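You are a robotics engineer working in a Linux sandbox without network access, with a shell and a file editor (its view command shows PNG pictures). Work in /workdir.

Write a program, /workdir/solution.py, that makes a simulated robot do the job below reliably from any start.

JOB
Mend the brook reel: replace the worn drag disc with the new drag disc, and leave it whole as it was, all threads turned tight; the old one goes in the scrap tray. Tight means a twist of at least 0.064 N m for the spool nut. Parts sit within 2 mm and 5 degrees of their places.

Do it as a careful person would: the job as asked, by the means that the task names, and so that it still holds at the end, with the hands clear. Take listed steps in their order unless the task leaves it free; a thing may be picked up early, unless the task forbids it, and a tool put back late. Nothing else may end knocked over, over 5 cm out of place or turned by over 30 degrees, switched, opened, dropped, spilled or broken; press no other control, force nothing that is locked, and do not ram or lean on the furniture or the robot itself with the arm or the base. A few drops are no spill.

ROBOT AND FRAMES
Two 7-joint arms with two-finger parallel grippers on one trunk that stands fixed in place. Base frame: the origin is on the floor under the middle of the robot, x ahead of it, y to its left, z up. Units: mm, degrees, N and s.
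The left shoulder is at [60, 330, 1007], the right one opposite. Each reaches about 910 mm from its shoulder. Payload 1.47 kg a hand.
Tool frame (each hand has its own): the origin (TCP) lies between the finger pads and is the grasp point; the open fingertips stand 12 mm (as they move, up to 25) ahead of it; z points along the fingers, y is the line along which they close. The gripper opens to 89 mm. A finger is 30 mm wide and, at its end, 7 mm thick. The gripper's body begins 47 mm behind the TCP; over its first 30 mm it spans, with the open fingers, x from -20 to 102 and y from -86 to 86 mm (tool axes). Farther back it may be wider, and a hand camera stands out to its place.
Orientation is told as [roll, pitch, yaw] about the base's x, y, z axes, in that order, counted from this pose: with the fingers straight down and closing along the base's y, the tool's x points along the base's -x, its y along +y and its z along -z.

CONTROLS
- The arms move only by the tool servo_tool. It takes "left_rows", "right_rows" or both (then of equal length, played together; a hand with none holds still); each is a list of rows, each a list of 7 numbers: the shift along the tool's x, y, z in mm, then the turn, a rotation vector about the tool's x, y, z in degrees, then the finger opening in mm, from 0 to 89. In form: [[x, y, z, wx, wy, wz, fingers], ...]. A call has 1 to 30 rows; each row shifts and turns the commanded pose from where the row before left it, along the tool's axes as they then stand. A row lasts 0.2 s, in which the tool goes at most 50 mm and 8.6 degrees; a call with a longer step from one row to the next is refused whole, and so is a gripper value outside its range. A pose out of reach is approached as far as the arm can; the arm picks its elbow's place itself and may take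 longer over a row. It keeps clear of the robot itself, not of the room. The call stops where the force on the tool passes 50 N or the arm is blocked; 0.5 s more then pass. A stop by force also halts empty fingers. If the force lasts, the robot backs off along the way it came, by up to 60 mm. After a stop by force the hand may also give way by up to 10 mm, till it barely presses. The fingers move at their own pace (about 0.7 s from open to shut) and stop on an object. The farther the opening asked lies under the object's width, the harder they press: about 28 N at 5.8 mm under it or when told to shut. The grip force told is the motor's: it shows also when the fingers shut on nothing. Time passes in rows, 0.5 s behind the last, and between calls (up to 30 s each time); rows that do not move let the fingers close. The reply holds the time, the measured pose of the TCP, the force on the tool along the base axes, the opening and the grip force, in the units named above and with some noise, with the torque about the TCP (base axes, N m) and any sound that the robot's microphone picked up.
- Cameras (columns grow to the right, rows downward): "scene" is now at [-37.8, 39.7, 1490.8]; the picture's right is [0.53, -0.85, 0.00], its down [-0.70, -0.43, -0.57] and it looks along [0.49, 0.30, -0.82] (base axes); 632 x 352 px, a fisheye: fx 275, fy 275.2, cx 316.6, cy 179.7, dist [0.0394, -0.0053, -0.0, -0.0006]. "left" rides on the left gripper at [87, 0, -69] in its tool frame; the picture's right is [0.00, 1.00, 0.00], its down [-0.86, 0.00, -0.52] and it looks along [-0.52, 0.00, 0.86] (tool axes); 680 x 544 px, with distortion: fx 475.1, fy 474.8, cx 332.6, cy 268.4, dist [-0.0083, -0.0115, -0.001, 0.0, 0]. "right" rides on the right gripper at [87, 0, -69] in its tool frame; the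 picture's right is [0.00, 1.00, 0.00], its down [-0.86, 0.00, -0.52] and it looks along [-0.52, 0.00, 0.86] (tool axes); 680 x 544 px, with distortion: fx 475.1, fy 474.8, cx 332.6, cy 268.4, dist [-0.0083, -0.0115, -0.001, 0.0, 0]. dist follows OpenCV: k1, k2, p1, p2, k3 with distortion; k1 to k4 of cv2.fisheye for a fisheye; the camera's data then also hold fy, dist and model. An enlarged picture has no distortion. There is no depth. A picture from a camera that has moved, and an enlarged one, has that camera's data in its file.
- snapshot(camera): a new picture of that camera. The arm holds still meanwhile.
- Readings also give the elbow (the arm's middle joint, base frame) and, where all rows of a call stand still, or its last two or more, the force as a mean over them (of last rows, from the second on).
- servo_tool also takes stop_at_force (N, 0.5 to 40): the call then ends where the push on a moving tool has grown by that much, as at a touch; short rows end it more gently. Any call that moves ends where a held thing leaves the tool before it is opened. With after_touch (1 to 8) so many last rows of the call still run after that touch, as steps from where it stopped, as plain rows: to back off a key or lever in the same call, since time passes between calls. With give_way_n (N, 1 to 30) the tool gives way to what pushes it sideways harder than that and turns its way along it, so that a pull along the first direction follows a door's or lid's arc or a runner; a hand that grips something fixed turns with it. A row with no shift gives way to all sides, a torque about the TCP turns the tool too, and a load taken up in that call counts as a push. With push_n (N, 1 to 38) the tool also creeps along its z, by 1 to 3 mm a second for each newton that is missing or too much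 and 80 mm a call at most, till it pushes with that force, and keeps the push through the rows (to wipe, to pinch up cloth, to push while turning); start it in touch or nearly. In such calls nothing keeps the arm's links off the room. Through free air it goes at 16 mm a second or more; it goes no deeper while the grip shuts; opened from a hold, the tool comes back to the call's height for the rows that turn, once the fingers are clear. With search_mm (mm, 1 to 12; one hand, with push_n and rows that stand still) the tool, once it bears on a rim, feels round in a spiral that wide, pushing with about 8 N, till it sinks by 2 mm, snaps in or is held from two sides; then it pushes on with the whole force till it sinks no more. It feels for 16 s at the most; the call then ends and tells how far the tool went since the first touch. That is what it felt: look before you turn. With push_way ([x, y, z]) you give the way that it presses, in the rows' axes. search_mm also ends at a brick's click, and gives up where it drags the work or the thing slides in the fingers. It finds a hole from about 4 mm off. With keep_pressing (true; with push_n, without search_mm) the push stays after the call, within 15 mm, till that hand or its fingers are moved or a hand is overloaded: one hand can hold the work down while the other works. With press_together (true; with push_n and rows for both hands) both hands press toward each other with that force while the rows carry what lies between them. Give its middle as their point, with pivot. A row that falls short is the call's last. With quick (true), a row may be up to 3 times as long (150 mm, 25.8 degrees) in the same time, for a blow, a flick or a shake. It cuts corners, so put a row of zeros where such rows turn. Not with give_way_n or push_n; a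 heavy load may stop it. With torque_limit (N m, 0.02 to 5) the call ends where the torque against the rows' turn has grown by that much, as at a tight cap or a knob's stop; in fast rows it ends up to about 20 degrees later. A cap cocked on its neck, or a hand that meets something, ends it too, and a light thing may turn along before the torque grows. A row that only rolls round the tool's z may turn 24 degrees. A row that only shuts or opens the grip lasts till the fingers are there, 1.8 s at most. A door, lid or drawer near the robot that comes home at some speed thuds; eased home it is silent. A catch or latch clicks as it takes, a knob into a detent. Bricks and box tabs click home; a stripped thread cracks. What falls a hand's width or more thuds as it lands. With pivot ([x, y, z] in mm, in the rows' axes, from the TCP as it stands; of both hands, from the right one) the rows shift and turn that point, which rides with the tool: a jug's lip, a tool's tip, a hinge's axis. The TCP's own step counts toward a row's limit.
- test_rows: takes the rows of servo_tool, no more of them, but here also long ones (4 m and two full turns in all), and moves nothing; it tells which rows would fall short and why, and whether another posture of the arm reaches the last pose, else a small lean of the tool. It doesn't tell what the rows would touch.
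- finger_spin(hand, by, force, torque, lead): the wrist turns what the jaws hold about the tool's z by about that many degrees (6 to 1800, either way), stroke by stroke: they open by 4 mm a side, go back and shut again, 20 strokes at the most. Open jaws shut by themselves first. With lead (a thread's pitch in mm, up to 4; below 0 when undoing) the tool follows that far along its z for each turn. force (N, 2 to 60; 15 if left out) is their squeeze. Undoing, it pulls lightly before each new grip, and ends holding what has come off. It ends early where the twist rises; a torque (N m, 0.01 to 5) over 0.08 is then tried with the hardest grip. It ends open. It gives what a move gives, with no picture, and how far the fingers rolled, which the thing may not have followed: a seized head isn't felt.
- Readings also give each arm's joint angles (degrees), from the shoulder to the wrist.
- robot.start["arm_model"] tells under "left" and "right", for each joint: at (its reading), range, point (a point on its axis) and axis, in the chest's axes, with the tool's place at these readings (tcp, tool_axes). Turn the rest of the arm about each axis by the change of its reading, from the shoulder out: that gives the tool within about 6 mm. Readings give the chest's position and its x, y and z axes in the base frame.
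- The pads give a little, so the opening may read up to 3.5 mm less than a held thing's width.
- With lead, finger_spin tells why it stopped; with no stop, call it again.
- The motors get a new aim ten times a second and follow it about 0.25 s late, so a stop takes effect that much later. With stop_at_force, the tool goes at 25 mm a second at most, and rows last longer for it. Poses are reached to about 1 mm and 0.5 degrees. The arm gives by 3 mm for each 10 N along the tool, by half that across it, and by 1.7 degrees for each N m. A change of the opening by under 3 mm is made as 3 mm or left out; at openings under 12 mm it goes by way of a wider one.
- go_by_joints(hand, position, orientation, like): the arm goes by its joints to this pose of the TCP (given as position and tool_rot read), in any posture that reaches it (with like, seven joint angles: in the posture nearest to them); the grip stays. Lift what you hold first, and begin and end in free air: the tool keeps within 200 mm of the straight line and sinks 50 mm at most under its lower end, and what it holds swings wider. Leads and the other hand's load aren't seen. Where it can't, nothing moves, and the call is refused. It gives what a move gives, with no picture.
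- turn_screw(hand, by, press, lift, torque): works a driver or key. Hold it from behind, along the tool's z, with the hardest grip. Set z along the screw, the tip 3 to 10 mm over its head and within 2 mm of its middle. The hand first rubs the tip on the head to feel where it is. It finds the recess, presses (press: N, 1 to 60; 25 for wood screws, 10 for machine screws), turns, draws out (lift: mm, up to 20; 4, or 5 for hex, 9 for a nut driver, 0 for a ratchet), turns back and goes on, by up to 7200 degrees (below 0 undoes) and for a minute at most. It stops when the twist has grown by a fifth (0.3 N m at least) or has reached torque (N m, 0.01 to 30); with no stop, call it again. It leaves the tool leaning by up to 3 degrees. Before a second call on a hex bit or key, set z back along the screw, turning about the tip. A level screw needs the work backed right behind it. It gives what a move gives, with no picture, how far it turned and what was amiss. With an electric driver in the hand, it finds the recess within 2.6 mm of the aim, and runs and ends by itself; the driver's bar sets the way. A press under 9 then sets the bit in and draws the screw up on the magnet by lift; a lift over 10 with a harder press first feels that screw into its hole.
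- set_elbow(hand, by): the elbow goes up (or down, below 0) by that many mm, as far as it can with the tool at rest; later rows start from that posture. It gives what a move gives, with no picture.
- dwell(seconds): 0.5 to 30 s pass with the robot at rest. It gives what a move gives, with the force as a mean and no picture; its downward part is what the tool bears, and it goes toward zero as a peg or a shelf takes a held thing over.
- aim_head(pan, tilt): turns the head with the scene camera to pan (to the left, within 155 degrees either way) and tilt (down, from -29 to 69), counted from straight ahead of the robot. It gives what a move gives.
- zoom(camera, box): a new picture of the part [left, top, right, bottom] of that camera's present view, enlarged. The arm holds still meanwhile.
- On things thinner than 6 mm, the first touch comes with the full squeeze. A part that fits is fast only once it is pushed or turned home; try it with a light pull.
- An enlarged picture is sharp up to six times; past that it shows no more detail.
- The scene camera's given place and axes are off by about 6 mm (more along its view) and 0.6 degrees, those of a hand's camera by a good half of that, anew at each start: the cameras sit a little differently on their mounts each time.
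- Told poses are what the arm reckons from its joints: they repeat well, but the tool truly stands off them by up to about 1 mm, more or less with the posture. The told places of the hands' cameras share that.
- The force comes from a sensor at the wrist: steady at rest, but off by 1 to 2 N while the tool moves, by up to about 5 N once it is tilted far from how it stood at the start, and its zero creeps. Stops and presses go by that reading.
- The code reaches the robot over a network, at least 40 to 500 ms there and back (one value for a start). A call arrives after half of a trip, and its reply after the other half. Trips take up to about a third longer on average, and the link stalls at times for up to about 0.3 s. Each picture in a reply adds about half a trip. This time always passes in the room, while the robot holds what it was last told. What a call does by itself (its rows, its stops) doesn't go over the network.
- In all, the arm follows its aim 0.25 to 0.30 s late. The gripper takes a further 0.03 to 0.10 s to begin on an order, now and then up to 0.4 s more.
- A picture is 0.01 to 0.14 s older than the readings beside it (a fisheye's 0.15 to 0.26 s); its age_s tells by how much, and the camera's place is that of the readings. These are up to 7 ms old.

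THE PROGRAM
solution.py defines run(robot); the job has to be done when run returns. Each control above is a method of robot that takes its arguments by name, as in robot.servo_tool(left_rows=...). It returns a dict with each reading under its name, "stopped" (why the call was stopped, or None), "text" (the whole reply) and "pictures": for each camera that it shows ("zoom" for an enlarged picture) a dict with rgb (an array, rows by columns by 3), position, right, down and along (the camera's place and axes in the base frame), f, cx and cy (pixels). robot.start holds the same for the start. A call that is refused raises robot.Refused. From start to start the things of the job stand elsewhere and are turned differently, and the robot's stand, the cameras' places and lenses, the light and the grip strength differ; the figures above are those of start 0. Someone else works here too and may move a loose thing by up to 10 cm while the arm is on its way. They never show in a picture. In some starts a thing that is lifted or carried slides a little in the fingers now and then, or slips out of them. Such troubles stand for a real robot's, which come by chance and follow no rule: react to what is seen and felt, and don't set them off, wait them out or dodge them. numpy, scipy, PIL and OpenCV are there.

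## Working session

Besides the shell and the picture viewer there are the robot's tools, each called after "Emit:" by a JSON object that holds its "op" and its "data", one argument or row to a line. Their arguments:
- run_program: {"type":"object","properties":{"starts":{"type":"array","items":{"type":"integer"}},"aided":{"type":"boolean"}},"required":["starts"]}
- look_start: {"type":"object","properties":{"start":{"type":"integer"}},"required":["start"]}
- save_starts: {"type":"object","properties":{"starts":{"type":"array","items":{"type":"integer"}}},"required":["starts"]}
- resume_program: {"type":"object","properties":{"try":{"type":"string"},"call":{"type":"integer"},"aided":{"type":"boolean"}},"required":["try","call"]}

Start 0 reads:
time_s: 0.0
left_position: [422.4, 189.3, 1032.5]
left_tool_rot: [0.0, 0.0, 0.0]
left_contact_force: [0.0, 0.0, 0.0]
left_torque: [0.0, 0.0, 0.0]
left_width: 88.8
left_grasp_force: 0.0
left_joint angles: [38.8, -18.2, -15.3, 123.9, -4.9, 73.8, -154.4]
left_elbow: [35.0, 367.9, 1301.0]
right_position: [436.0, -234.9, 1080.4]
right_tool_rot: [0.0, 0.0, -0.1]
right_contact_force: [0.0, 0.0, 0.0]
right_torque: [0.0, 0.0, 0.0]
right_width: 88.8
right_grasp_force: 0.0
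right_joint angles: [77.3, -30.1, -48.2, 115.2, -22.0, 86.2, -145.2]
right_elbow: [71.8, -452.0, 1277.9]
chest position: [0.3, -0.0, 1007.1]
chest axes: [[1.0, -0.0002, 0.0], [0.0002, 1.0, 0.0], [0.0, 0.0, 1.0]]
head pan, tilt: [31.8, 55.0]
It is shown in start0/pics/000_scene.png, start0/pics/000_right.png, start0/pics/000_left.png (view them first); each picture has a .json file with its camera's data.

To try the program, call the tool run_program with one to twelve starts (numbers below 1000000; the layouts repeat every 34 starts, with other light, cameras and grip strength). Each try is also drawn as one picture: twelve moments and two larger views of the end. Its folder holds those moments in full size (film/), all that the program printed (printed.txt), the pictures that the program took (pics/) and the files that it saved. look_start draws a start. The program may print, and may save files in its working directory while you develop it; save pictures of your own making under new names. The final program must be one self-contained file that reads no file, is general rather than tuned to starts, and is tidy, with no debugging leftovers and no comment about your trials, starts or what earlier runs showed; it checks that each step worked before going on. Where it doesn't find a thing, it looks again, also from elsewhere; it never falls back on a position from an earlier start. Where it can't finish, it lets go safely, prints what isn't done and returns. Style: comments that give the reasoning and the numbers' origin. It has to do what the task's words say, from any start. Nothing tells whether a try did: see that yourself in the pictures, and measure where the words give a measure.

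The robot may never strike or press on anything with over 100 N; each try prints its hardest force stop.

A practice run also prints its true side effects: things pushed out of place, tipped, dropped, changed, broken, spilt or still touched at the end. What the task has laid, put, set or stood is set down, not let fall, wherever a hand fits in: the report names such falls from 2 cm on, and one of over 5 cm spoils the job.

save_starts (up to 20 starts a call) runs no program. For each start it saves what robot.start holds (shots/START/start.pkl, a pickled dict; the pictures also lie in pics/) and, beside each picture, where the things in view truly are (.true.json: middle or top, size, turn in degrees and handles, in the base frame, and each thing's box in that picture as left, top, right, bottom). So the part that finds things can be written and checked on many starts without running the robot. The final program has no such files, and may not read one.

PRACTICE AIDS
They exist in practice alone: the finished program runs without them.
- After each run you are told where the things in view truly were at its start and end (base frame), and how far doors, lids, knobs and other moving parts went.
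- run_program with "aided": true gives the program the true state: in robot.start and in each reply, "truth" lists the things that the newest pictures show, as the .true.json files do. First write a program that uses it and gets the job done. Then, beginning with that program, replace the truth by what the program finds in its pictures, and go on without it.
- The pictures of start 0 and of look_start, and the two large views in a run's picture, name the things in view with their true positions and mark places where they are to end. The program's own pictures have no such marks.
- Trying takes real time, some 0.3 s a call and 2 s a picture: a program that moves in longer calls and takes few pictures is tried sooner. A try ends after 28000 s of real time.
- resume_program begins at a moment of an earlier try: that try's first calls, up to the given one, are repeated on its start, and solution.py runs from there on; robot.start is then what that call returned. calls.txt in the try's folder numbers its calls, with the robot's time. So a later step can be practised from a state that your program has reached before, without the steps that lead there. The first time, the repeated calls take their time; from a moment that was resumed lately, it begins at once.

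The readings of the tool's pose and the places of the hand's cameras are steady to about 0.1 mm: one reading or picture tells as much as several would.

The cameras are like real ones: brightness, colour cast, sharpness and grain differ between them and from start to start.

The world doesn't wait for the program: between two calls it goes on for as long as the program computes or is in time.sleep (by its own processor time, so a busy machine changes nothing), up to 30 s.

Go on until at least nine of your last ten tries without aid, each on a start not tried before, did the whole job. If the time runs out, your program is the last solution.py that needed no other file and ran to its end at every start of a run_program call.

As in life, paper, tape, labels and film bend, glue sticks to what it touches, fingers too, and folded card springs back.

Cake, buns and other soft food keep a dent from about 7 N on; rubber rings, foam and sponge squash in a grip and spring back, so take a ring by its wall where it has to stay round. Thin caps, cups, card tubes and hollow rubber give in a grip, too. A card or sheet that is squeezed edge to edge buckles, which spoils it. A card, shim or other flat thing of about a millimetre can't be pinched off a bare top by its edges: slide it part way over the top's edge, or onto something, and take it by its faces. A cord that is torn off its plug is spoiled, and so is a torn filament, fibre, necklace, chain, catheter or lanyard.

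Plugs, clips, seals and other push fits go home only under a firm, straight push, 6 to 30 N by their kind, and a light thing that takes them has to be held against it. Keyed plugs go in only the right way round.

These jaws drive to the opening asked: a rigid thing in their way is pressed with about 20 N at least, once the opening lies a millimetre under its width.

```bash
cd /workdir; ls -laR . | head -50; cat start0/pics/*.json; nproc; free -g; python3 -c "import cv2, scipy, numpy; print(cv2.__version__, scipy.__version__, numpy.__version__)"; pip list 2>/dev/null
```

```text
.:
total 16
drwxr-xr-x  4 agent agent 4096 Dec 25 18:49 .
drwxr-xr-x 22 root  root  4096 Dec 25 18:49 ..
drwxr-xr-x  2 agent agent 4096 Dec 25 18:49 pics
drwxr-xr-x  3 agent agent 4096 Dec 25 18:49 start0

./pics:
total 8
drwxr-xr-x 2 agent agent 4096 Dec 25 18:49 .
drwxr-xr-x 4 agent agent 4096 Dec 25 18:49 ..

./start0:
total 12
drwxr-xr-x 3 agent agent 4096 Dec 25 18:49 .
drwxr-xr-x 4 agent agent 4096 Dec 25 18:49 ..
drwxr-xr-x 2 agent agent 4096 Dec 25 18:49 pics

./start0/pics:
total 1528
drwxr-xr-x 2 agent agent   4096 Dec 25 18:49 .
drwxr-xr-x 3 agent agent   4096 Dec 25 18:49 ..
-rw-r--r-- 1 agent agent    271 Jan  1  1970 000_left.json
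-rw-r--r-- 1 agent agent 565394 Jan  1  1970 000_left.png
-rw-r--r-- 1 agent agent    272 Jan  1  1970 000_right.json
-rw-r--r-- 1 agent agent 578047 Jan  1  1970 000_right.png
-rw-r--r-- 1 agent agent    270 Jan  1  1970 000_scene.json
-rw-r--r-- 1 agent agent 392070 Jan  1  1970 000_scene.png
{"position": [335.7, 189.2, 1101.9], "right": [-0.0003, 1.0, -0.0007], "down": [0.8559, 0.0007, 0.5171], "along": [0.5171, -0.0005, -0.8559], "f": 475.1, "cx": 332.6, "cy": 268.4, "fy": 474.8, "dist": [-0.0083, -0.0115, -0.001, 0.0, 0], "model": "radial", "age_s": 0.055}{"position": [349.1, -235.5, 1149.4], "right": [0.0011, 1.0, -0.0004], "down": [0.8558, -0.0008, 0.5175], "along": [0.5175, -0.0009, -0.8558], "f": 475.1, "cx": 332.6, "cy": 268.4, "fy": 474.8, "dist": [-0.0083, -0.0115, -0.001, 0.0, 0], "model": "radial", "age_s": 0.038}{"position": [-37.8, 39.7, 1490.8], "right": [0.5261, -0.8504, 0.0], "down": [-0.6966, -0.4309, -0.5736], "along": [0.4878, 0.3018, -0.8191], "f": 275.0, "cx": 316.6, "cy": 179.7, "fy": 275.2, "dist": [0.0394, -0.0053, -0.0, -0.0006], "model": "fisheye", "age_s": 0.208}2
               total        used        free      shared  buff/cache   available
Mem:               3           0           3           0           0           3
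Swap:              0           0           0
4.12.0 1.16.1 2.3.5
```

View /workdir/start0/pics/000_scene.png

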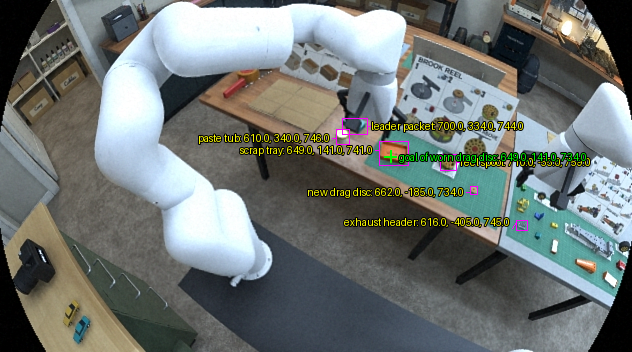

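View /workdir/start0/pics/000_left.png

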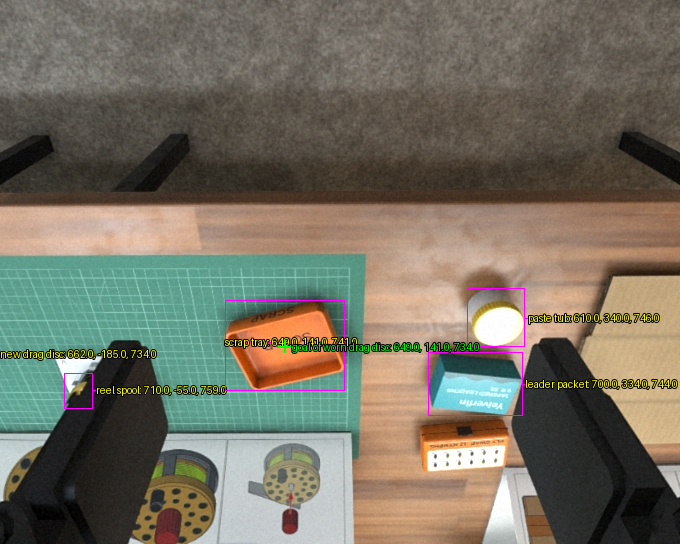

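View /workdir/start0/pics/000_right.png

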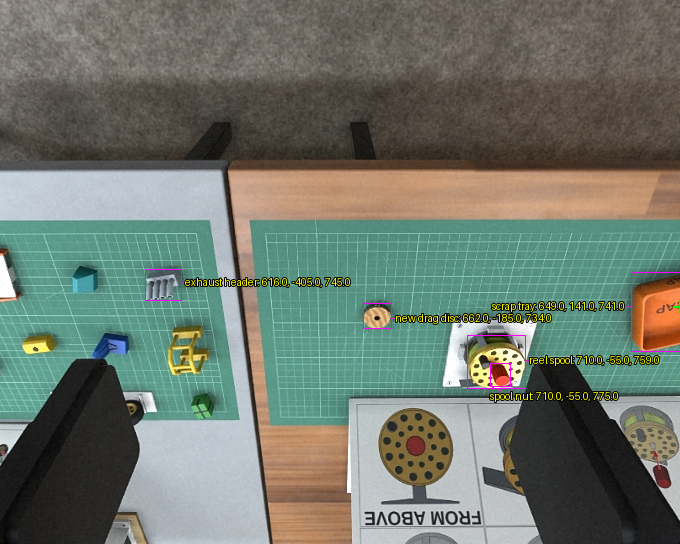

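Emit:
{"op": "save_starts", "data": {
  "starts": [0,1,2,3,4,5,6,7,8,9,10,11,12,13,14,15,16,17,18,19]
}}

```text
shots/0: start.pkl, pics/000_scene.true.json, pics/000_right.true.json, pics/000_left.true.json
shots/1: start.pkl, pics/000_scene.true.json, pics/000_right.true.json, pics/000_left.true.json
shots/2: start.pkl, pics/000_scene.true.json, pics/000_right.true.json, pics/000_left.true.json
shots/3: start.pkl, pics/000_scene.true.json, pics/000_right.true.json, pics/000_left.true.json
shots/4: start.pkl, pics/000_scene.true.json, pics/000_right.true.json, pics/000_left.true.json
shots/5: start.pkl, pics/000_scene.true.json, pics/000_right.true.json, pics/000_left.true.json
shots/6: start.pkl, pics/000_scene.true.json, pics/000_right.true.json, pics/000_left.true.json
shots/7: start.pkl, pics/000_scene.true.json, pics/000_right.true.json, pics/000_left.true.json
shots/8: start.pkl, pics/000_scene.true.json, pics/000_right.true.json, pics/000_left.true.json
shots/9: start.pkl, pics/000_scene.true.json, pics/000_right.true.json, pics/000_left.true.json
shots/10: start.pkl, pics/000_scene.true.json, pics/000_right.true.json, pics/000_left.true.json
shots/11: start.pkl, pics/000_scene.true.json, pics/000_right.true.json, pics/000_left.true.json
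shots/12: start.pkl, pics/000_scene.true.json, pics/000_right.true.json, pics/000_left.true.json
shots/13: start.pkl, pics/000_scene.true.json, pics/000_right.true.json, pics/000_left.true.json
shots/14: start.pkl, pics/000_scene.true.json, pics/000_right.true.json, pics/000_left.true.json
shots/15: start.pkl, pics/000_scene.true.json, pics/000_right.true.json, pics/000_left.true.json
shots/16: start.pkl, pics/000_scene.true.json, pics/000_right.true.json, pics/000_left.true.json
shots/17: start.pkl, pics/000_scene.true.json, pics/000_right.true.json, pics/000_left.true.json
shots/18: start.pkl, pics/000_scene.true.json, pics/000_right.true.json, pics/000_left.true.json
shots/19: start.pkl, pics/000_scene.true.json, pics/000_right.true.json, pics/000_left.true.json
```

Emit:
{"op": "save_starts", "data": {
  "starts": [20,21,22,23,24,25,26,27,28,29,30,31,32,33]
}}

```text
shots/20: start.pkl, pics/000_scene.true.json, pics/000_right.true.json, pics/000_left.true.json
shots/21: start.pkl, pics/000_scene.true.json, pics/000_right.true.json, pics/000_left.true.json
shots/22: start.pkl, pics/000_scene.true.json, pics/000_right.true.json, pics/000_left.true.json
shots/23: start.pkl, pics/000_scene.true.json, pics/000_right.true.json, pics/000_left.true.json
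shots/24: start.pkl, pics/000_scene.true.json, pics/000_right.true.json, pics/000_left.true.json
shots/25: start.pkl, pics/000_scene.true.json, pics/000_right.true.json, pics/000_left.true.json
shots/26: start.pkl, pics/000_scene.true.json, pics/000_right.true.json, pics/000_left.true.json
shots/27: start.pkl, pics/000_scene.true.json, pics/000_right.true.json, pics/000_left.true.json
shots/28: start.pkl, pics/000_scene.true.json, pics/000_right.true.json, pics/000_left.true.json
shots/29: start.pkl, pics/000_scene.true.json, pics/000_right.true.json, pics/000_left.true.json
shots/30: start.pkl, pics/000_scene.true.json, pics/000_right.true.json, pics/000_left.true.json
shots/31: start.pkl, pics/000_scene.true.json, pics/000_right.true.json, pics/000_left.true.json
shots/32: start.pkl, pics/000_scene.true.json, pics/000_right.true.json, pics/000_left.true.json
shots/33: start.pkl, pics/000_scene.true.json, pics/000_right.true.json, pics/000_left.true.json
```

```bash
cd /workdir; ls shots/0 shots/0/pics; cat shots/0/pics/*.true.json; python3 -c "
import pickle
d=pickle.load(open('shots/0/start.pkl','rb'))
for k,v in d.items():
    if k=='pictures':
        for c,p in v.items(): print(c,{a:(b if a!='rgb' else b.shape) for a,b in p.items()})
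    else: print(k,repr(v))
"
```

```text
shots/0:
pics
start.pkl

shots/0/pics:
000_left.json
000_left.png
000_left.true.json
000_right.json
000_right.png
000_right.true.json
000_scene.json
000_scene.png
000_scene.true.json
{"time_s": 0.0, "things": [{"name": "new drag disc", "centre": [662.0, -185.0, 734.0], "size": [30.0, 30.0, 8.0], "yaw": 69.0, "tilt": 0, "foot_top_z": [730.0, 738.0], "box": [-22, 340, -10, 365]}, {"name": "reel spool", "centre": [710.0, -55.0, 759.0], "size": [59.0, 59.0, 37.0], "yaw": -130.0, "tilt": 0, "foot_top_z": [741.0, 778.0], "box": [64, 373, 92, 408]}, {"name": "spool nut", "centre": [710.0, -55.0, 775.0], "size": [16.0, 16.0, 18.0], "yaw": -90.0, "tilt": 0, "foot_top_z": [766.0, 784.0]}, {"name": "scrap tray", "top": [649.0, 141.0, 734.0], "size": [92.0, 72.0], "yaw": -73.0}, {"name": "paste tub", "centre": [610.0, 340.0, 746.0], "size": [45.0, 45.0, 32.0], "yaw": -78.0, "tilt": 0, "foot_top_z": [730.0, 762.0], "box": [467, 288, 524, 346]}, {"name": "scrap tray", "centre": [649.0, 141.0, 741.0], "size": [100.0, 80.0, 22.0], "yaw": -73.0, "tilt": 0, "foot_top_z": [730.0, 752.0], "box": [225, 300, 344, 390]}, {"name": "exhaust header", "centre": [616.0, -405.0, 745.0], "size": [30.0, 16.0, 29.0], "yaw": -80.0, "tilt": 0, "foot_top_z": [730.0, 759.0]}, {"name": "leader packet", "centre": [700.0, 334.0, 744.0], "size": [80.0, 52.0, 28.0], "yaw": -98.0, "tilt": 0, "foot_top_z": [730.0, 758.0], "box": [428, 352, 522, 415]}]}{"time_s": 0.0, "things": [{"name": "new drag disc", "centre": [662.0, -185.0, 734.0], "size": [30.0, 30.0, 8.0], "yaw": 69.0, "tilt": 0, "foot_top_z": [730.0, 738.0], "box": [363, 303, 391, 328]}, {"name": "reel spool", "centre": [710.0, -55.0, 759.0], "size": [59.0, 59.0, 37.0], "yaw": -130.0, "tilt": 0, "foot_top_z": [741.0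, 778.0], "box": [467, 335, 525, 388]}, {"name": "spool nut", "centre": [710.0, -55.0, 775.0], "size": [16.0, 16.0, 18.0], "yaw": -90.0, "tilt": 0, "foot_top_z": [766.0, 784.0], "box": [490, 363, 510, 386]}, {"name": "scrap tray", "top": [649.0, 141.0, 734.0], "size": [92.0, 72.0], "yaw": -73.0}, {"name": "paste tub", "centre": [610.0, 340.0, 746.0], "size": [45.0, 45.0, 32.0], "yaw": -78.0, "tilt": 0, "foot_top_z": [730.0, 762.0]}, {"name": "scrap tray", "centre": [649.0, 141.0, 741.0], "size": [100.0, 80.0, 22.0], "yaw": -73.0, "tilt": 0, "foot_top_z": [730.0, 752.0], "box": [631, 272, 688, 351]}, {"name": "exhaust header", "centre": [616.0, -405.0, 745.0], "size": [30.0, 16.0, 29.0], "yaw": -80.0, "tilt": 0, "foot_top_z": [730.0, 759.0], "box": [145, 269, 181, 300]}, {"name": "leader packet", "centre": [700.0, 334.0, 744.0], "size": [80.0, 52.0, 28.0], "yaw": -98.0, "tilt": 0, "foot_top_z": [730.0, 758.0]}]}{"time_s": 0.0, "things": [{"name": "new drag disc", "centre": [662.0, -185.0, 734.0], "size": [30.0, 30.0, 8.0], "yaw": 69.0, "tilt": 0, "foot_top_z": [730.0, 738.0], "box": [470, 186, 477, 194]}, {"name": "reel spool", "centre": [710.0, -55.0, 759.0], "size": [59.0, 59.0, 37.0], "yaw": -130.0, "tilt": 0, "foot_top_z": [741.0, 778.0], "box": [440, 154, 456, 170]}, {"name": "spool nut", "centre": [710.0, -55.0, 775.0], "size": [16.0, 16.0, 18.0], "yaw": -90.0, "tilt": 0, "foot_top_z": [766.0, 784.0]}, {"name": "scrap tray", "top": [649.0, 141.0, 734.0], "size": [92.0, 72.0], "yaw": -73.0}, {"name": "paste tub", "centre": [610.0, 340.0, 746.0], "size": [45.0, 45.0, 32.0], "yaw": -78.0, "tilt": 0, "foot_top_z": [730.0, 762.0], "box": [336, 129, 349, 144]}, {"name": "scrap tray", "centre": [649.0, 141.0, 741.0], "size": [100.0, 80.0, 22.0], "yaw": -73.0, "tilt": 0, "foot_top_z":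 [730.0, 752.0], "box": [379, 141, 408, 165]}, {"name": "exhaust header", "centre": [616.0, -405.0, 745.0], "size": [30.0, 16.0, 29.0], "yaw": -80.0, "tilt": 0, "foot_top_z": [730.0, 759.0], "box": [516, 220, 527, 230]}, {"name": "leader packet", "centre": [700.0, 334.0, 744.0], "size": [80.0, 52.0, 28.0], "yaw": -98.0, "tilt": 0, "foot_top_z": [730.0, 758.0], "box": [342, 118, 367, 134]}]}stopped None
text 'time_s: 0.0\nleft_position: [422.4, 189.3, 1032.5]\nleft_tool_rot: [0.0, 0.0, 0.0]\nleft_contact_force: [0.0, 0.0, 0.0]\nleft_torque: [0.0, 0.0, 0.0]\nleft_width: 88.8\nleft_grasp_force: 0.0\nleft_joint angles: [38.8, -18.2, -15.3, 123.9, -4.9, 73.8, -154.4]\nleft_elbow: [35.0, 367.9, 1301.0]\nright_position: [436.0, -234.9, 1080.4]\nright_tool_rot: [0.0, 0.0, -0.1]\nright_contact_force: [0.0, 0.0, 0.0]\nright_torque: [0.0, 0.0, 0.0]\nright_width: 88.8\nright_grasp_force: 0.0\nright_joint angles: [77.3, -30.1, -48.2, 115.2, -22.0, 86.2, -145.2]\nright_elbow: [71.8, -452.0, 1277.9]\nchest position: [0.3, -0.0, 1007.1]\nchest axes: [[1.0, -0.0002, 0.0], [0.0002, 1.0, 0.0], [0.0, 0.0, 1.0]]\nhead pan, tilt: [31.8, 55.0]'
time_s 0.0
left_position [422.4, 189.3, 1032.5]
left_tool_rot [0.0, 0.0, 0.0]
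left_contact_force [0.0, 0.0, 0.0]
left_torque [0.0, 0.0, 0.0]
left_width 88.8
left_grasp_force 0.0
left_joint angles [38.8, -18.2, -15.3, 123.9, -4.9, 73.8, -154.4]
left_elbow [35.0, 367.9, 1301.0]
right_position [436.0, -234.9, 1080.4]
right_tool_rot [0.0, 0.0, -0.1]
right_contact_force [0.0, 0.0, 0.0]
right_torque [0.0, 0.0, 0.0]
right_width 88.8
right_grasp_force 0.0
right_joint angles [77.3, -30.1, -48.2, 115.2, -22.0, 86.2, -145.2]
right_elbow [71.8, -452.0, 1277.9]
chest position [0.3, -0.0, 1007.1]
chest axes [[1.0, -0.0002, 0.0], [0.0002, 1.0, 0.0], [0.0, 0.0, 1.0]]
head pan, tilt [31.8, 55.0]
scene {'position': array([ -37.8,   39.7, 1490.8]), 'right': array([ 0.5261, -0.8504,  0.    ]), 'down': array([-0.6966, -0.4309, -0.5736]), 'along': array([ 0.4878,  0.3018, -0.8191]), 'f': 275.0, 'cx': 316.6, 'cy': 179.7, 'fy': 275.2, 'dist': array([ 0.0394, -0.0053, -0.    , -0.0006]), 'model': 'fisheye', 'age_s': 0.208, 'rgb': (352, 632, 3)}
right {'position': array([ 349.1, -235.5, 1149.4]), 'right': array([ 1.1e-03,  1.0e+00, -4.0e-04]), 'down': array([ 8.558e-01, -8.000e-04,  5.175e-01]), 'along': array([ 0.5175, -0.0009, -0.8558]), 'f': 475.1, 'cx': 332.6, 'cy': 268.4, 'fy': 474.8, 'dist': array([-0.0083, -0.0115, -0.001 ,  0.    ,  0.    ]), 'model': 'radial', 'age_s': 0.038, 'rgb': (544, 680, 3)}
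left {'position': array([ 335.7,  189.2, 1101.9]), 'right': array([-3.e-04,  1.e+00, -7.e-04]), 'down': array([8.559e-01, 7.000e-04, 5.171e-01]), 'along': array([ 5.171e-01, -5.000e-04, -8.559e-01]), 'f': 475.1, 'cx': 332.6, 'cy': 268.4, 'fy': 474.8, 'dist': array([-0.0083, -0.0115, -0.001 ,  0.    ,  0.    ]), 'model': 'radial', 'age_s': 0.055, 'rgb': (544, 680, 3)}
arm_model {'left': {'at': [38.78, -18.2, -15.29, 123.89, -4.9, 73.77, -154.36], 'range': [[-175.0, 175.0], [-116.0, 118.0], [-175.0, 175.0], [-3.0, 181.0], [-175.0, 175.0], [-95.0, 178.0], [-175.0, 175.0]], 'point': [[60.0, 330.0, 0.0], [60.0, 330.0, 0.0], [-11.3, 387.3, 278.3], [34.8, 368.0, 294.2], [353.7, 222.5, 272.5], [353.7, 222.5, 272.5], [422.2, 189.7, 175.5]], 'axis': [[0.0, 0.0, -1.0], [0.6263, 0.7796, 0.0], [0.2435, -0.1956, -0.95], [0.4089, 0.9088, -0.0824], [-0.8658, 0.4149, 0.2797], [0.432, 0.9019, -0.0004], [0.0004, 0.0003, 1.0]], 'slides': [False, False, False, False, False, False, False], 'tcp': [422.2, 189.6, 25.7], 'tool_axes': [[-1.0, -0.0008, 0.0004], [-0.0007, 1.0, -0.0003], [-0.0004, -0.0003, -1.0]]}, 'right': {'at': [77.29, -30.06, -48.16, 115.21, -21.96, 86.19, -145.15], 'range': [[-175.0, 175.0], [-116.0, 118.0], [-175.0, 175.0], [-3.0, 181.0], [-175.0, 175.0], [-95.0, 178.0], [-175.0, 175.0]], 'point': [[60.0, -330.0, 0.0], [60.0, -330.0, 0.0], [27.7, -473.2, 253.6], [72.5, -452.2, 271.1], [373.6, -278.3, 320.1], [373.6, -278.3, 320.1], [436.1, -234.9, 223.1]], 'axis': [[0.0, 0.0, 1.0], [-0.9755, 0.22, 0.0], [-0.1102, -0.4886, 0.8655], [-0.5088, 0.7758, 0.3732], [0.8194, 0.5694, -0.0664], [-0.5706, 0.8212, 0.0001], [-0.0001, 0.0001, -1.0]], 'slides': [False, False, False, False, False, False, False], 'tcp': [436.0, -234.9, 73.3], 'tool_axes': [[-1.0, 0.0009, 0.0001], [0.0009, 1.0,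 0.0001], [-0.0001, 0.0001, -1.0]]}}
```

```bash
cd /workdir; mkdir -p dev; cat > dev/list.py <<'E'
import json,pickle
for s in range(34):
    d=pickle.load(open(f'shots/{s}/start.pkl','rb'))
    th={}
    for c in ('scene','left','right'):
        for t in json.load(open(f'shots/{s}/pics/000_{c}.true.json'))['things']:
            if 'centre' in t:
                th.setdefault(t['name'],dict(t,cams=''))
                if 'box' in t: th[t['name']]['cams']+=c[0]
    print(s,'L',d['left_position'],d['left_tool_rot'],'R',d['right_position'],d['right_tool_rot'],d['head pan, tilt'],d['chest position'])
    for n,t in th.items():
        print('     ',n,t['centre'],t['size'],t['yaw'],t['foot_top_z'],t['cams'])
E
python3 dev/list.py
```

```text
0 L [422.4, 189.3, 1032.5] [0.0, 0.0, 0.0] R [436.0, -234.9, 1080.4] [0.0, 0.0, -0.1] [31.8, 55.0] [0.3, -0.0, 1007.1]
      new drag disc [662.0, -185.0, 734.0] [30.0, 30.0, 8.0] 69.0 [730.0, 738.0] slr
      reel spool [710.0, -55.0, 759.0] [59.0, 59.0, 37.0] -130.0 [741.0, 778.0] slr
      spool nut [710.0, -55.0, 775.0] [16.0, 16.0, 18.0] -90.0 [766.0, 784.0] r
      paste tub [610.0, 340.0, 746.0] [45.0, 45.0, 32.0] -78.0 [730.0, 762.0] sl
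      scrap tray [649.0, 141.0, 741.0] [100.0, 80.0, 22.0] -73.0 [730.0, 752.0] slr
      exhaust header [616.0, -405.0, 745.0] [30.0, 16.0, 29.0] -80.0 [730.0, 759.0] sr
      leader packet [700.0, 334.0, 744.0] [80.0, 52.0, 28.0] -98.0 [730.0, 758.0] sl
1 L [396.6, 238.0, 1066.7] [0.0, 0.0, -0.1] R [423.7, -184.4, 1047.3] [-0.2, 0.0, 0.0] [16.1, 55.9] [-0.0, -0.1, 1006.9]
      new drag disc [637.0, -114.0, 734.0] [30.0, 30.0, 8.0] 142.0 [730.0, 738.0] slr
      reel spool [710.0, 45.0, 759.0] [59.0, 59.0, 37.0] -130.0 [741.0, 778.0] sl
      spool nut [710.0, 45.0, 775.0] [16.0, 16.0, 18.0] -90.0 [766.0, 784.0] l
      exhaust header [616.0, -305.0, 745.0] [30.0, 16.0, 29.0] -80.0 [730.0, 759.0] sr
      wind deflector [615.0, -384.0, 739.0] [18.0, 26.0, 18.0] -104.0 [730.0, 748.0] sr
      roll cage [700.0, -290.0, 753.0] [30.0, 42.0, 45.0] -85.0 [730.0, 775.0] sr
      paste tub [610.0, 440.0, 746.0] [45.0, 45.0, 32.0] -78.0 [730.0, 762.0] sl
2 L [423.9, 185.9, 1076.3] [0.0, 0.0, 0.0] R [425.5, -181.5, 1029.2] [0.0, 0.0, 0.0] [-7.9, 28.2] [0.0, 0.2, 1006.9]
      new drag disc [638.0, -170.0, 734.0] [30.0, 30.0, 8.0] -137.0 [730.0, 738.0] slr
      reel spool [710.0, 45.0, 759.0] [59.0, 59.0, 37.0] -130.0 [741.0, 778.0] slr
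      spool nut [710.0, 45.0, 775.0] [16.0, 16.0, 18.0] -90.0 [766.0, 784.0] l
      exhaust header [616.0, -305.0, 745.0] [30.0, 16.0, 29.0] -80.0 [730.0, 759.0] r
      scrap tray [607.0, 247.0, 741.0] [100.0, 80.0, 22.0] -123.0 [730.0, 752.0] sl
      wind deflector [615.0, -384.0, 739.0] [18.0, 26.0, 18.0] -104.0 [730.0, 748.0] sr
      roll cage [700.0, -290.0, 753.0] [30.0, 42.0, 45.0] -85.0 [730.0, 775.0] r
      racing seat [700.0, -375.0, 747.0] [26.0, 20.0, 35.0] -100.0 [730.0, 765.0] r
      small wing [608.0, -470.0, 738.0] [22.0, 56.0, 16.0] -95.0 [730.0, 746.0] sr
3 L [420.0, 193.9, 1014.8] [0.1, 0.0, -0.1] R [551.0, -301.6, 985.6] [0.0, -0.1, 0.0] [28.0, 53.4] [0.0, 0.2, 1006.9]
      new drag disc [555.0, -106.0, 734.0] [30.0, 30.0, 8.0] 72.0 [730.0, 738.0] slr
      reel spool [710.0, -55.0, 759.0] [59.0, 59.0, 37.0] -130.0 [741.0, 778.0] sr
      spool nut [710.0, -55.0, 775.0] [16.0, 16.0, 18.0] -90.0 [766.0, 784.0] r
      exhaust header [616.0, -405.0, 745.0] [30.0, 16.0, 29.0] -80.0 [730.0, 759.0] sr
      roll cage [700.0, -390.0, 753.0] [30.0, 42.0, 45.0] -85.0 [730.0, 775.0] sr
      wind deflector [615.0, -484.0, 739.0] [18.0, 26.0, 18.0] -104.0 [730.0, 748.0] sr
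      racing seat [700.0, -475.0, 747.0] [26.0, 20.0, 35.0] -100.0 [730.0, 765.0] sr
      parachute pack [795.0, -390.0, 739.0] [18.0, 24.0, 18.0] -75.0 [730.0, 748.0] sr
      paste tub [610.0, 340.0, 746.0] [45.0, 45.0, 32.0] -78.0 [730.0, 762.0] sl
      small wing [608.0, -570.0, 738.0] [22.0, 56.0, 16.0] -95.0 [730.0, 746.0] sr
      thin wheel [795.0, -477.0, 751.0] [36.0, 36.0, 12.0] -90.0 [733.0, 769.0] sr
      reel frame [716.0, -55.0, 754.0] [60.0, 72.0, 38.0] -90.0 [735.0, 773.0] sr
      fuel tank [700.0, -560.0, 737.0] [28.0, 16.0, 14.0] -82.0 [730.0, 744.0] sr
      scrap tray [694.0, 175.0, 741.0] [100.0, 80.0, 22.0] -89.0 [730.0, 752.0] sl
      leader packet [700.0, 334.0, 744.0] [80.0, 52.0, 28.0] -98.0 [730.0, 758.0] sl
4 L [430.0, 239.4, 1001.7] [0.1, 0.1, -0.1] R [433.3, -163.1, 1047.2] [0.0, -0.1, -0.1] [-15.9, 29.3] [0.1, 0.1, 1007.0]
      new drag disc [701.0, -160.0, 734.0] [30.0, 30.0, 8.0] -3.0 [730.0, 738.0] r
      reel spool [710.0, 95.0, 759.0] [59.0, 59.0, 37.0] -130.0 [741.0, 778.0] slr
      spool nut [710.0, 95.0, 775.0] [16.0, 16.0, 18.0] -90.0 [766.0, 784.0] lr
      scrap tray [618.0, 296.0, 741.0] [100.0, 80.0, 22.0] -59.0 [730.0, 752.0] sl
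      exhaust header [616.0, -255.0, 745.0] [30.0, 16.0, 29.0] -80.0 [730.0, 759.0] sr
      wind deflector [615.0, -334.0, 739.0] [18.0, 26.0, 18.0] -104.0 [730.0, 748.0] r
      paste tub [610.0, 490.0, 746.0] [45.0, 45.0, 32.0] -78.0 [730.0, 762.0] sl
      roll cage [700.0, -240.0, 753.0] [30.0, 42.0, 45.0] -85.0 [730.0, 775.0] sr
      reel frame [716.0, 95.0, 754.0] [60.0, 72.0, 38.0] -90.0 [735.0, 773.0] slr
      racing seat [700.0, -325.0, 747.0] [26.0, 20.0, 35.0] -100.0 [730.0, 765.0] r
      small wing [608.0, -420.0, 738.0] [22.0, 56.0, 16.0] -95.0 [730.0, 746.0] sr
      leader packet [700.0, 484.0, 744.0] [80.0, 52.0, 28.0] -98.0 [730.0, 758.0] sl
5 L [570.9, 323.6, 992.9] [0.0, 0.0, 0.0] R [477.3, -129.6, 1017.5] [0.0, 0.0, 0.0] [7.2, 27.3] [-0.1, 0.0, 1007.0]
      new drag disc [710.0, -101.0, 734.0] [30.0, 30.0, 8.0] 159.0 [730.0, 738.0] sr
      reel spool [710.0, 45.0, 759.0] [59.0, 59.0, 37.0] -130.0 [741.0, 778.0] slr
      spool nut [710.0, 45.0, 775.0] [16.0, 16.0, 18.0] -90.0 [766.0, 784.0] l
      paste tub [610.0, 440.0, 746.0] [45.0, 45.0, 32.0] -78.0 [730.0, 762.0] sl
      leader packet [700.0, 434.0, 744.0] [80.0, 52.0, 28.0] -98.0 [730.0, 758.0] sl
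      scrap tray [623.0, 172.0, 741.0] [100.0, 80.0, 22.0] -66.0 [730.0, 752.0] slr
      exhaust header [616.0, -305.0, 745.0] [30.0, 16.0, 29.0] -80.0 [730.0, 759.0] sr
      nymph case [800.0, 438.0, 743.0] [96.0, 56.0, 26.0] -84.0 [730.0, 756.0] sl
      roll cage [700.0, -290.0, 753.0] [30.0, 42.0, 45.0] -85.0 [730.0, 775.0] srTraceback (most recent call last):
  File "/workdir/dev/list.py", line 12, in <module>
    print('     ',n,t['centre'],t['size'],t['yaw'],t['foot_top_z'],t['cams'])
                                ~^^^^^^^^
KeyError: 'size'
```

```bash
cd /workdir; cat > dev/list.py <<'E'
import json,pickle
names=set()
for s in range(34):
    d=pickle.load(open(f'shots/{s}/start.pkl','rb'))
    th={}
    for c in ('scene','left','right'):
        for t in json.load(open(f'shots/{s}/pics/000_{c}.true.json'))['things']:
            names.add(t['name'])
            if 'centre' in t and 'size' in t:
                th.setdefault(t['name'],dict(t,cams=''))
                if 'box' in t: th[t['name']]['cams']+=c[0]
            elif 'top' not in t: print(s,t) if s<8 else 0
    f=lambda n: (' '.join(str(int(v)) for v in th[n]['centre'])+' y%d '%th[n]['yaw']+th[n]['cams']) if n in th else '-'
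    print(s,'L',[int(v) for v in d['left_position']],'R',[int(v) for v in d['right_position']],'| new',f('new drag disc'),'| spool',f('reel spool'),'| tray',f('scrap tray'))
print(names)
E
python3 dev/list.py
```

```text
0 L [422, 189, 1032] R [436, -234, 1080] | new 662 -185 734 y69 slr | spool 710 -55 759 y-130 slr | tray 649 141 741 y-73 slr
1 L [396, 238, 1066] R [423, -184, 1047] | new 637 -114 734 y142 slr | spool 710 45 759 y-130 sl | tray -
2 L [423, 185, 1076] R [425, -181, 1029] | new 638 -170 734 y-137 slr | spool 710 45 759 y-130 slr | tray 607 247 741 y-123 sl
3 L [420, 193, 1014] R [551, -301, 985] | new 555 -106 734 y72 slr | spool 710 -55 759 y-130 sr | tray 694 175 741 y-89 sl
4 L [430, 239, 1001] R [433, -163, 1047] | new 701 -160 734 y-3 r | spool 710 95 759 y-130 slr | tray 618 296 741 y-59 sl
5 {'name': 'brown carton right bottom flap', 'centre': [608.0, 610.0, 734.0], 'handles': [[580.0, 632.0, 733.0]], 'moves': 'turns', 'axis': [0.0, 1.0, -0.03], 'pivot': [643.0, 610.0, 734.0], 'now': -0.0, 'shut_open': [90.0, 0.0]}
5 {'name': 'brown carton right wall', 'centre': [685.0, 610.0, 734.0], 'moves': 'turns', 'axis': [-1.0, 0.0, 0.0], 'pivot': [685.0, 680.0, 733.0], 'now': 2.0, 'shut_open': [90.0, 0.0]}
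5 {'name': 'brown carton back bottom flap', 'centre': [604.0, 640.0, 741.0], 'handles': [[577.0, 608.0, 741.0]], 'moves': 'turns', 'axis': [0.0, -1.0, 0.0], 'pivot': [639.0, 640.0, 741.0], 'now': 0.0, 'shut_open': [90.0, 0.0], 'box': [150, 268, 201, 293]}
5 {'name': 'brown carton back wall', 'centre': [685.0, 640.0, 741.0], 'moves': 'turns', 'axis': [-1.0, 0.0, 0.0], 'pivot': [685.0, 540.0, 739.0], 'now': 178.0, 'shut_open': [90.0, 0.0], 'box': [159, 254, 211, 279]}
5 {'name': 'brown carton right bottom flap', 'centre': [608.0, 610.0, 734.0], 'handles': [[580.0, 632.0, 733.0]], 'moves': 'turns', 'axis': [0.0, 1.0, -0.03], 'pivot': [643.0, 610.0, 734.0], 'now': -0.0, 'shut_open': [90.0, 0.0], 'box': [623, 135, 657, 225]}
5 {'name': 'brown carton right wall', 'centre': [685.0, 610.0, 734.0], 'moves': 'turns', 'axis': [-1.0, 0.0, 0.0], 'pivot': [685.0, 680.0, 733.0], 'now': 2.0, 'shut_open': [90.0, 0.0], 'box': [587, 227, 621, 320]}
5 {'name': 'brown carton back bottom flap', 'centre': [604.0, 640.0, 741.0], 'handles': [[577.0, 608.0, 741.0]], 'moves': 'turns', 'axis': [0.0, -1.0, 0.0], 'pivot': [639.0, 640.0, 741.0], 'now': 0.0, 'shut_open': [90.0, 0.0], 'box': [626, 131, 688, 228]}
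5 {'name': 'brown carton back wall', 'centre': [685.0, 640.0, 741.0], 'moves': 'turns', 'axis': [-1.0, 0.0, 0.0], 'pivot': [685.0, 540.0, 739.0], 'now': 178.0, 'shut_open': [90.0, 0.0], 'box': [587, 225, 688, 326]}
5 {'name': 'brown carton right bottom flap', 'centre': [608.0, 610.0, 734.0], 'handles': [[580.0, 632.0, 733.0]], 'moves': 'turns', 'axis': [0.0, 1.0, -0.03], 'pivot': [643.0, 610.0, 734.0], 'now': -0.0, 'shut_open': [90.0, 0.0]}
5 {'name': 'brown carton right wall', 'centre': [685.0, 610.0, 734.0], 'moves': 'turns', 'axis': [-1.0, 0.0, 0.0], 'pivot': [685.0, 680.0, 733.0], 'now': 2.0, 'shut_open': [90.0, 0.0]}
5 {'name': 'brown carton back bottom flap', 'centre': [604.0, 640.0, 741.0], 'handles': [[577.0, 608.0, 741.0]], 'moves': 'turns', 'axis': [0.0, -1.0, 0.0], 'pivot': [639.0, 640.0, 741.0], 'now': 0.0, 'shut_open': [90.0, 0.0]}
5 {'name': 'brown carton back wall', 'centre': [685.0, 640.0, 741.0], 'moves': 'turns', 'axis': [-1.0, 0.0, 0.0], 'pivot': [685.0, 540.0, 739.0], 'now': 178.0, 'shut_open': [90.0, 0.0]}
5 L [570, 323, 992] R [477, -129, 1017] | new 710 -101 734 y159 sr | spool 710 45 759 y-130 slr | tray 623 172 741 y-66 slr
6 L [384, 256, 1059] R [443, -132, 1053] | new 609 -102 734 y81 slr | spool 710 95 759 y-130 slr | tray 623 294 741 y-121 sl
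7 L [439, 145, 1063] R [546, -296, 1017] | new 680 34 734 y48 sl | spool 710 -55 759 y-130 slr | tray 589 69 741 y-70 sl
8 L [441, 138, 1017] R [495, -225, 986] | new 724 105 734 y-178 slr | spool 710 -55 759 y-130 slr | tray 589 103 741 y-79 slr
9 L [398, 235, 1073] R [595, -205, 981] | new 598 -115 734 y-79 slr | spool 710 45 759 y-130 slr | tray 611 190 741 y-124 sl
10 L [415, 203, 1057] R [439, -144, 1037] | new 627 170 734 y-175 slr | spool 710 45 759 y-130 slr | tray 662 -88 741 y-176 slr
11 L [486, 220, 992] R [401, -231, 1080] | new 599 -163 734 y-135 sr | spool 710 -55 759 y-130 slr | tray 626 146 741 y-112 slr
12 L [410, 213, 1058] R [452, -99, 1004] | new 743 -43 734 y-157 r | spool 710 95 759 y-130 slr | tray 662 316 741 y-68 sl
13 L [415, 335, 1043] R [385, -67, 1066] | new 739 272 734 y21 lr | spool 710 95 759 y-130 slr | tray 603 260 741 y-115 slr
14 L [383, 259, 1055] R [499, -79, 993] | new 796 181 734 y164 l | spool 710 95 759 y-130 slr | tray 648 231 741 y-76 slr
15 L [378, 98, 1075] R [416, -200, 1058] | new 713 -186 734 y-106 sr | spool 710 -55 759 y-130 slr | tray 666 108 741 y-80 slr
16 L [419, 195, 1068] R [422, -190, 1023] | new 701 -182 734 y-125 lr | spool 710 45 759 y-130 slr | tray 680 254 741 y-82 sl
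17 L [430, 170, 1036] R [410, -214, 1059] | new 710 -136 734 y-70 lr | spool 710 -55 759 y-130 slr | tray 676 154 741 y-75 slr
18 L [384, 257, 1078] R [460, -53, 993] | new 637 18 734 y-73 slr | spool 710 145 759 y-130 slr | tray -
19 L [418, 198, 1049] R [435, -157, 1031] | new 739 -162 734 y-20 lr | spool 710 45 759 y-130 slr | tray 699 193 741 y-50 slr
20 L [425, 182, 1015] R [408, -216, 1053] | new 733 -207 734 y-42 slr | spool 710 -55 759 y-130 sr | tray 630 71 741 y-104 slr
21 L [600, 269, 981] R [426, -180, 1053] | new 742 -214 734 y30 r | spool 710 -55 759 y-130 sr | tray 688 135 741 y-65 slr
22 L [440, 144, 1000] R [561, -244, 984] | new 725 -209 734 y38 slr | spool 710 -55 759 y-130 slr | tray 627 130 741 y-58 sl
23 L [409, 215, 1059] R [440, -140, 1049] | new 699 -146 734 y-145 slr | spool 710 45 759 y-130 slr | tray 597 132 741 y-82 slr
24 L [467, 390, 1034] R [454, -87, 999] | new 711 193 734 y-76 slr | spool 710 95 759 y-130 slr | tray 612 286 741 y-120 sl
25 L [443, 134, 990] R [606, -239, 971] | new 691 -166 734 y-42 slr | spool 710 -55 759 y-130 slr | tray 664 167 741 y-58 sl
26 L [382, 259, 1080] R [451, -100, 1040] | new 754 229 734 y-19 lr | spool 710 145 759 y-130 slr | tray 625 -6 741 y-75 slr
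27 L [485, 352, 1042] R [390, -34, 1071] | new 642 40 734 y135 slr | spool 710 145 759 y-130 slr | tray 643 313 741 y-105 slr
28 L [436, 154, 1006] R [405, -223, 1070] | new 714 -214 734 y-114 slr | spool 710 -55 759 y-130 slr | tray 699 193 741 y-124 slr
29 L [552, 323, 1008] R [428, -176, 1066] | new 706 -131 734 y-11 r | spool 710 45 759 y-130 slr | tray 647 158 741 y-93 slr
30 L [425, 182, 1034] R [472, -201, 974] | new 648 -157 734 y152 slr | spool 710 -55 759 y-130 slr | tray 597 96 741 y-68 slr
31 L [475, 287, 1023] R [434, -160, 996] | new 705 -155 734 y-166 r | spool 710 45 759 y-130 sl | tray 727 202 741 y-72 slr
32 L [385, 256, 1076] R [458, -67, 1004] | new 749 0 734 y133 sr | spool 710 95 759 y-130 slr | tray 629 318 741 y-83 sl
33 L [386, 64, 1058] R [577, -314, 995] | new 604 -104 734 y-21 slr | spool 710 -155 759 y-130 slr | tray 652 61 741 y-107 sl
{'spool nut', 'reel spool', 'brown carton back top flap', 'small wing', 'paste tub', 'racing seat', 'brown carton right wall', 'thin wheel', 'brown carton right top flap', 'leader packet', 'brown carton right bottom flap', 'fuel tank', 'brown carton back wall', 'exhaust header', 'new drag disc', 'wind deflector', 'reel frame', 'roll cage', 'nymph case', 'brown carton back bottom flap', 'brook reel leaflet', 'scrap tray', 'parachute pack'}
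```

```bash
cd /workdir; cat > dev/mont.py <<'E'
import sys,cv2,numpy as np
def mont(files,out,cols=3,scale=1.0,labels=None):
    ims=[cv2.imread(f) if isinstance(f,str) else f for f in files]
    ims=[cv2.resize(i,None,fx=scale,fy=scale,interpolation=cv2.INTER_AREA if scale<1 else cv2.INTER_CUBIC) for i in ims]
    h=max(i.shape[0] for i in ims);w=max(i.shape[1] for i in ims)
    rows=(len(ims)+cols-1)//cols
    M=np.zeros((rows*h,cols*w,3),np.uint8)
    for k,i in enumerate(ims):
        r,c=divmod(k,cols);M[r*h:r*h+i.shape[0],c*w:c*w+i.shape[1]]=i
        l=labels[k] if labels else (files[k][-28:] if isinstance(files[k],str) else str(k))
        cv2.putText(M,l,(c*w+3,r*h+14),0,0.45,(0,0,0),3);cv2.putText(M,l,(c*w+3,r*h+14),0,0.45,(0,255,255),1)
    cv2.imwrite(out,M)
if __name__=='__main__':
    mont(sys.argv[4:],sys.argv[1],int(sys.argv[2]),float(sys.argv[3]))
E
python3 dev/mont.py /tmp/m.png 3 0.8 shots/{1,3,7,8,10,14}/pics/000_{right,left}.png; python3 dev/mont.py /tmp/m2.png 2 1 shots/{1,2,7,14,18,33}/pics/000_scene.png; grep -ho '{"name": "brook reel leaflet[^}]*}' shots/*/pics/*.true.json | head -3
```

```text
{"name": "brook reel leaflet", "centre": [880.0, -69.0, 863.0], "size": [420.0, 193.0, 265.0], "yaw": -93.0, "tilt": 0, "foot_top_z": [730.0, 995.0], "box": [126, 435, 406, 553]}
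{"name": "brook reel leaflet", "centre": [880.0, -69.0, 863.0], "size": [420.0, 193.0, 265.0], "yaw": -93.0, "tilt": 0, "foot_top_z": [730.0, 995.0], "box": [362, 348, 687, 553]}
{"name": "brook reel leaflet", "centre": [880.0, -69.0, 863.0], "size": [420.0, 193.0, 265.0], "yaw": -93.0, "tilt": 0, "foot_top_z": [730.0, 995.0], "box": [381, 178, 468, 273]}
```

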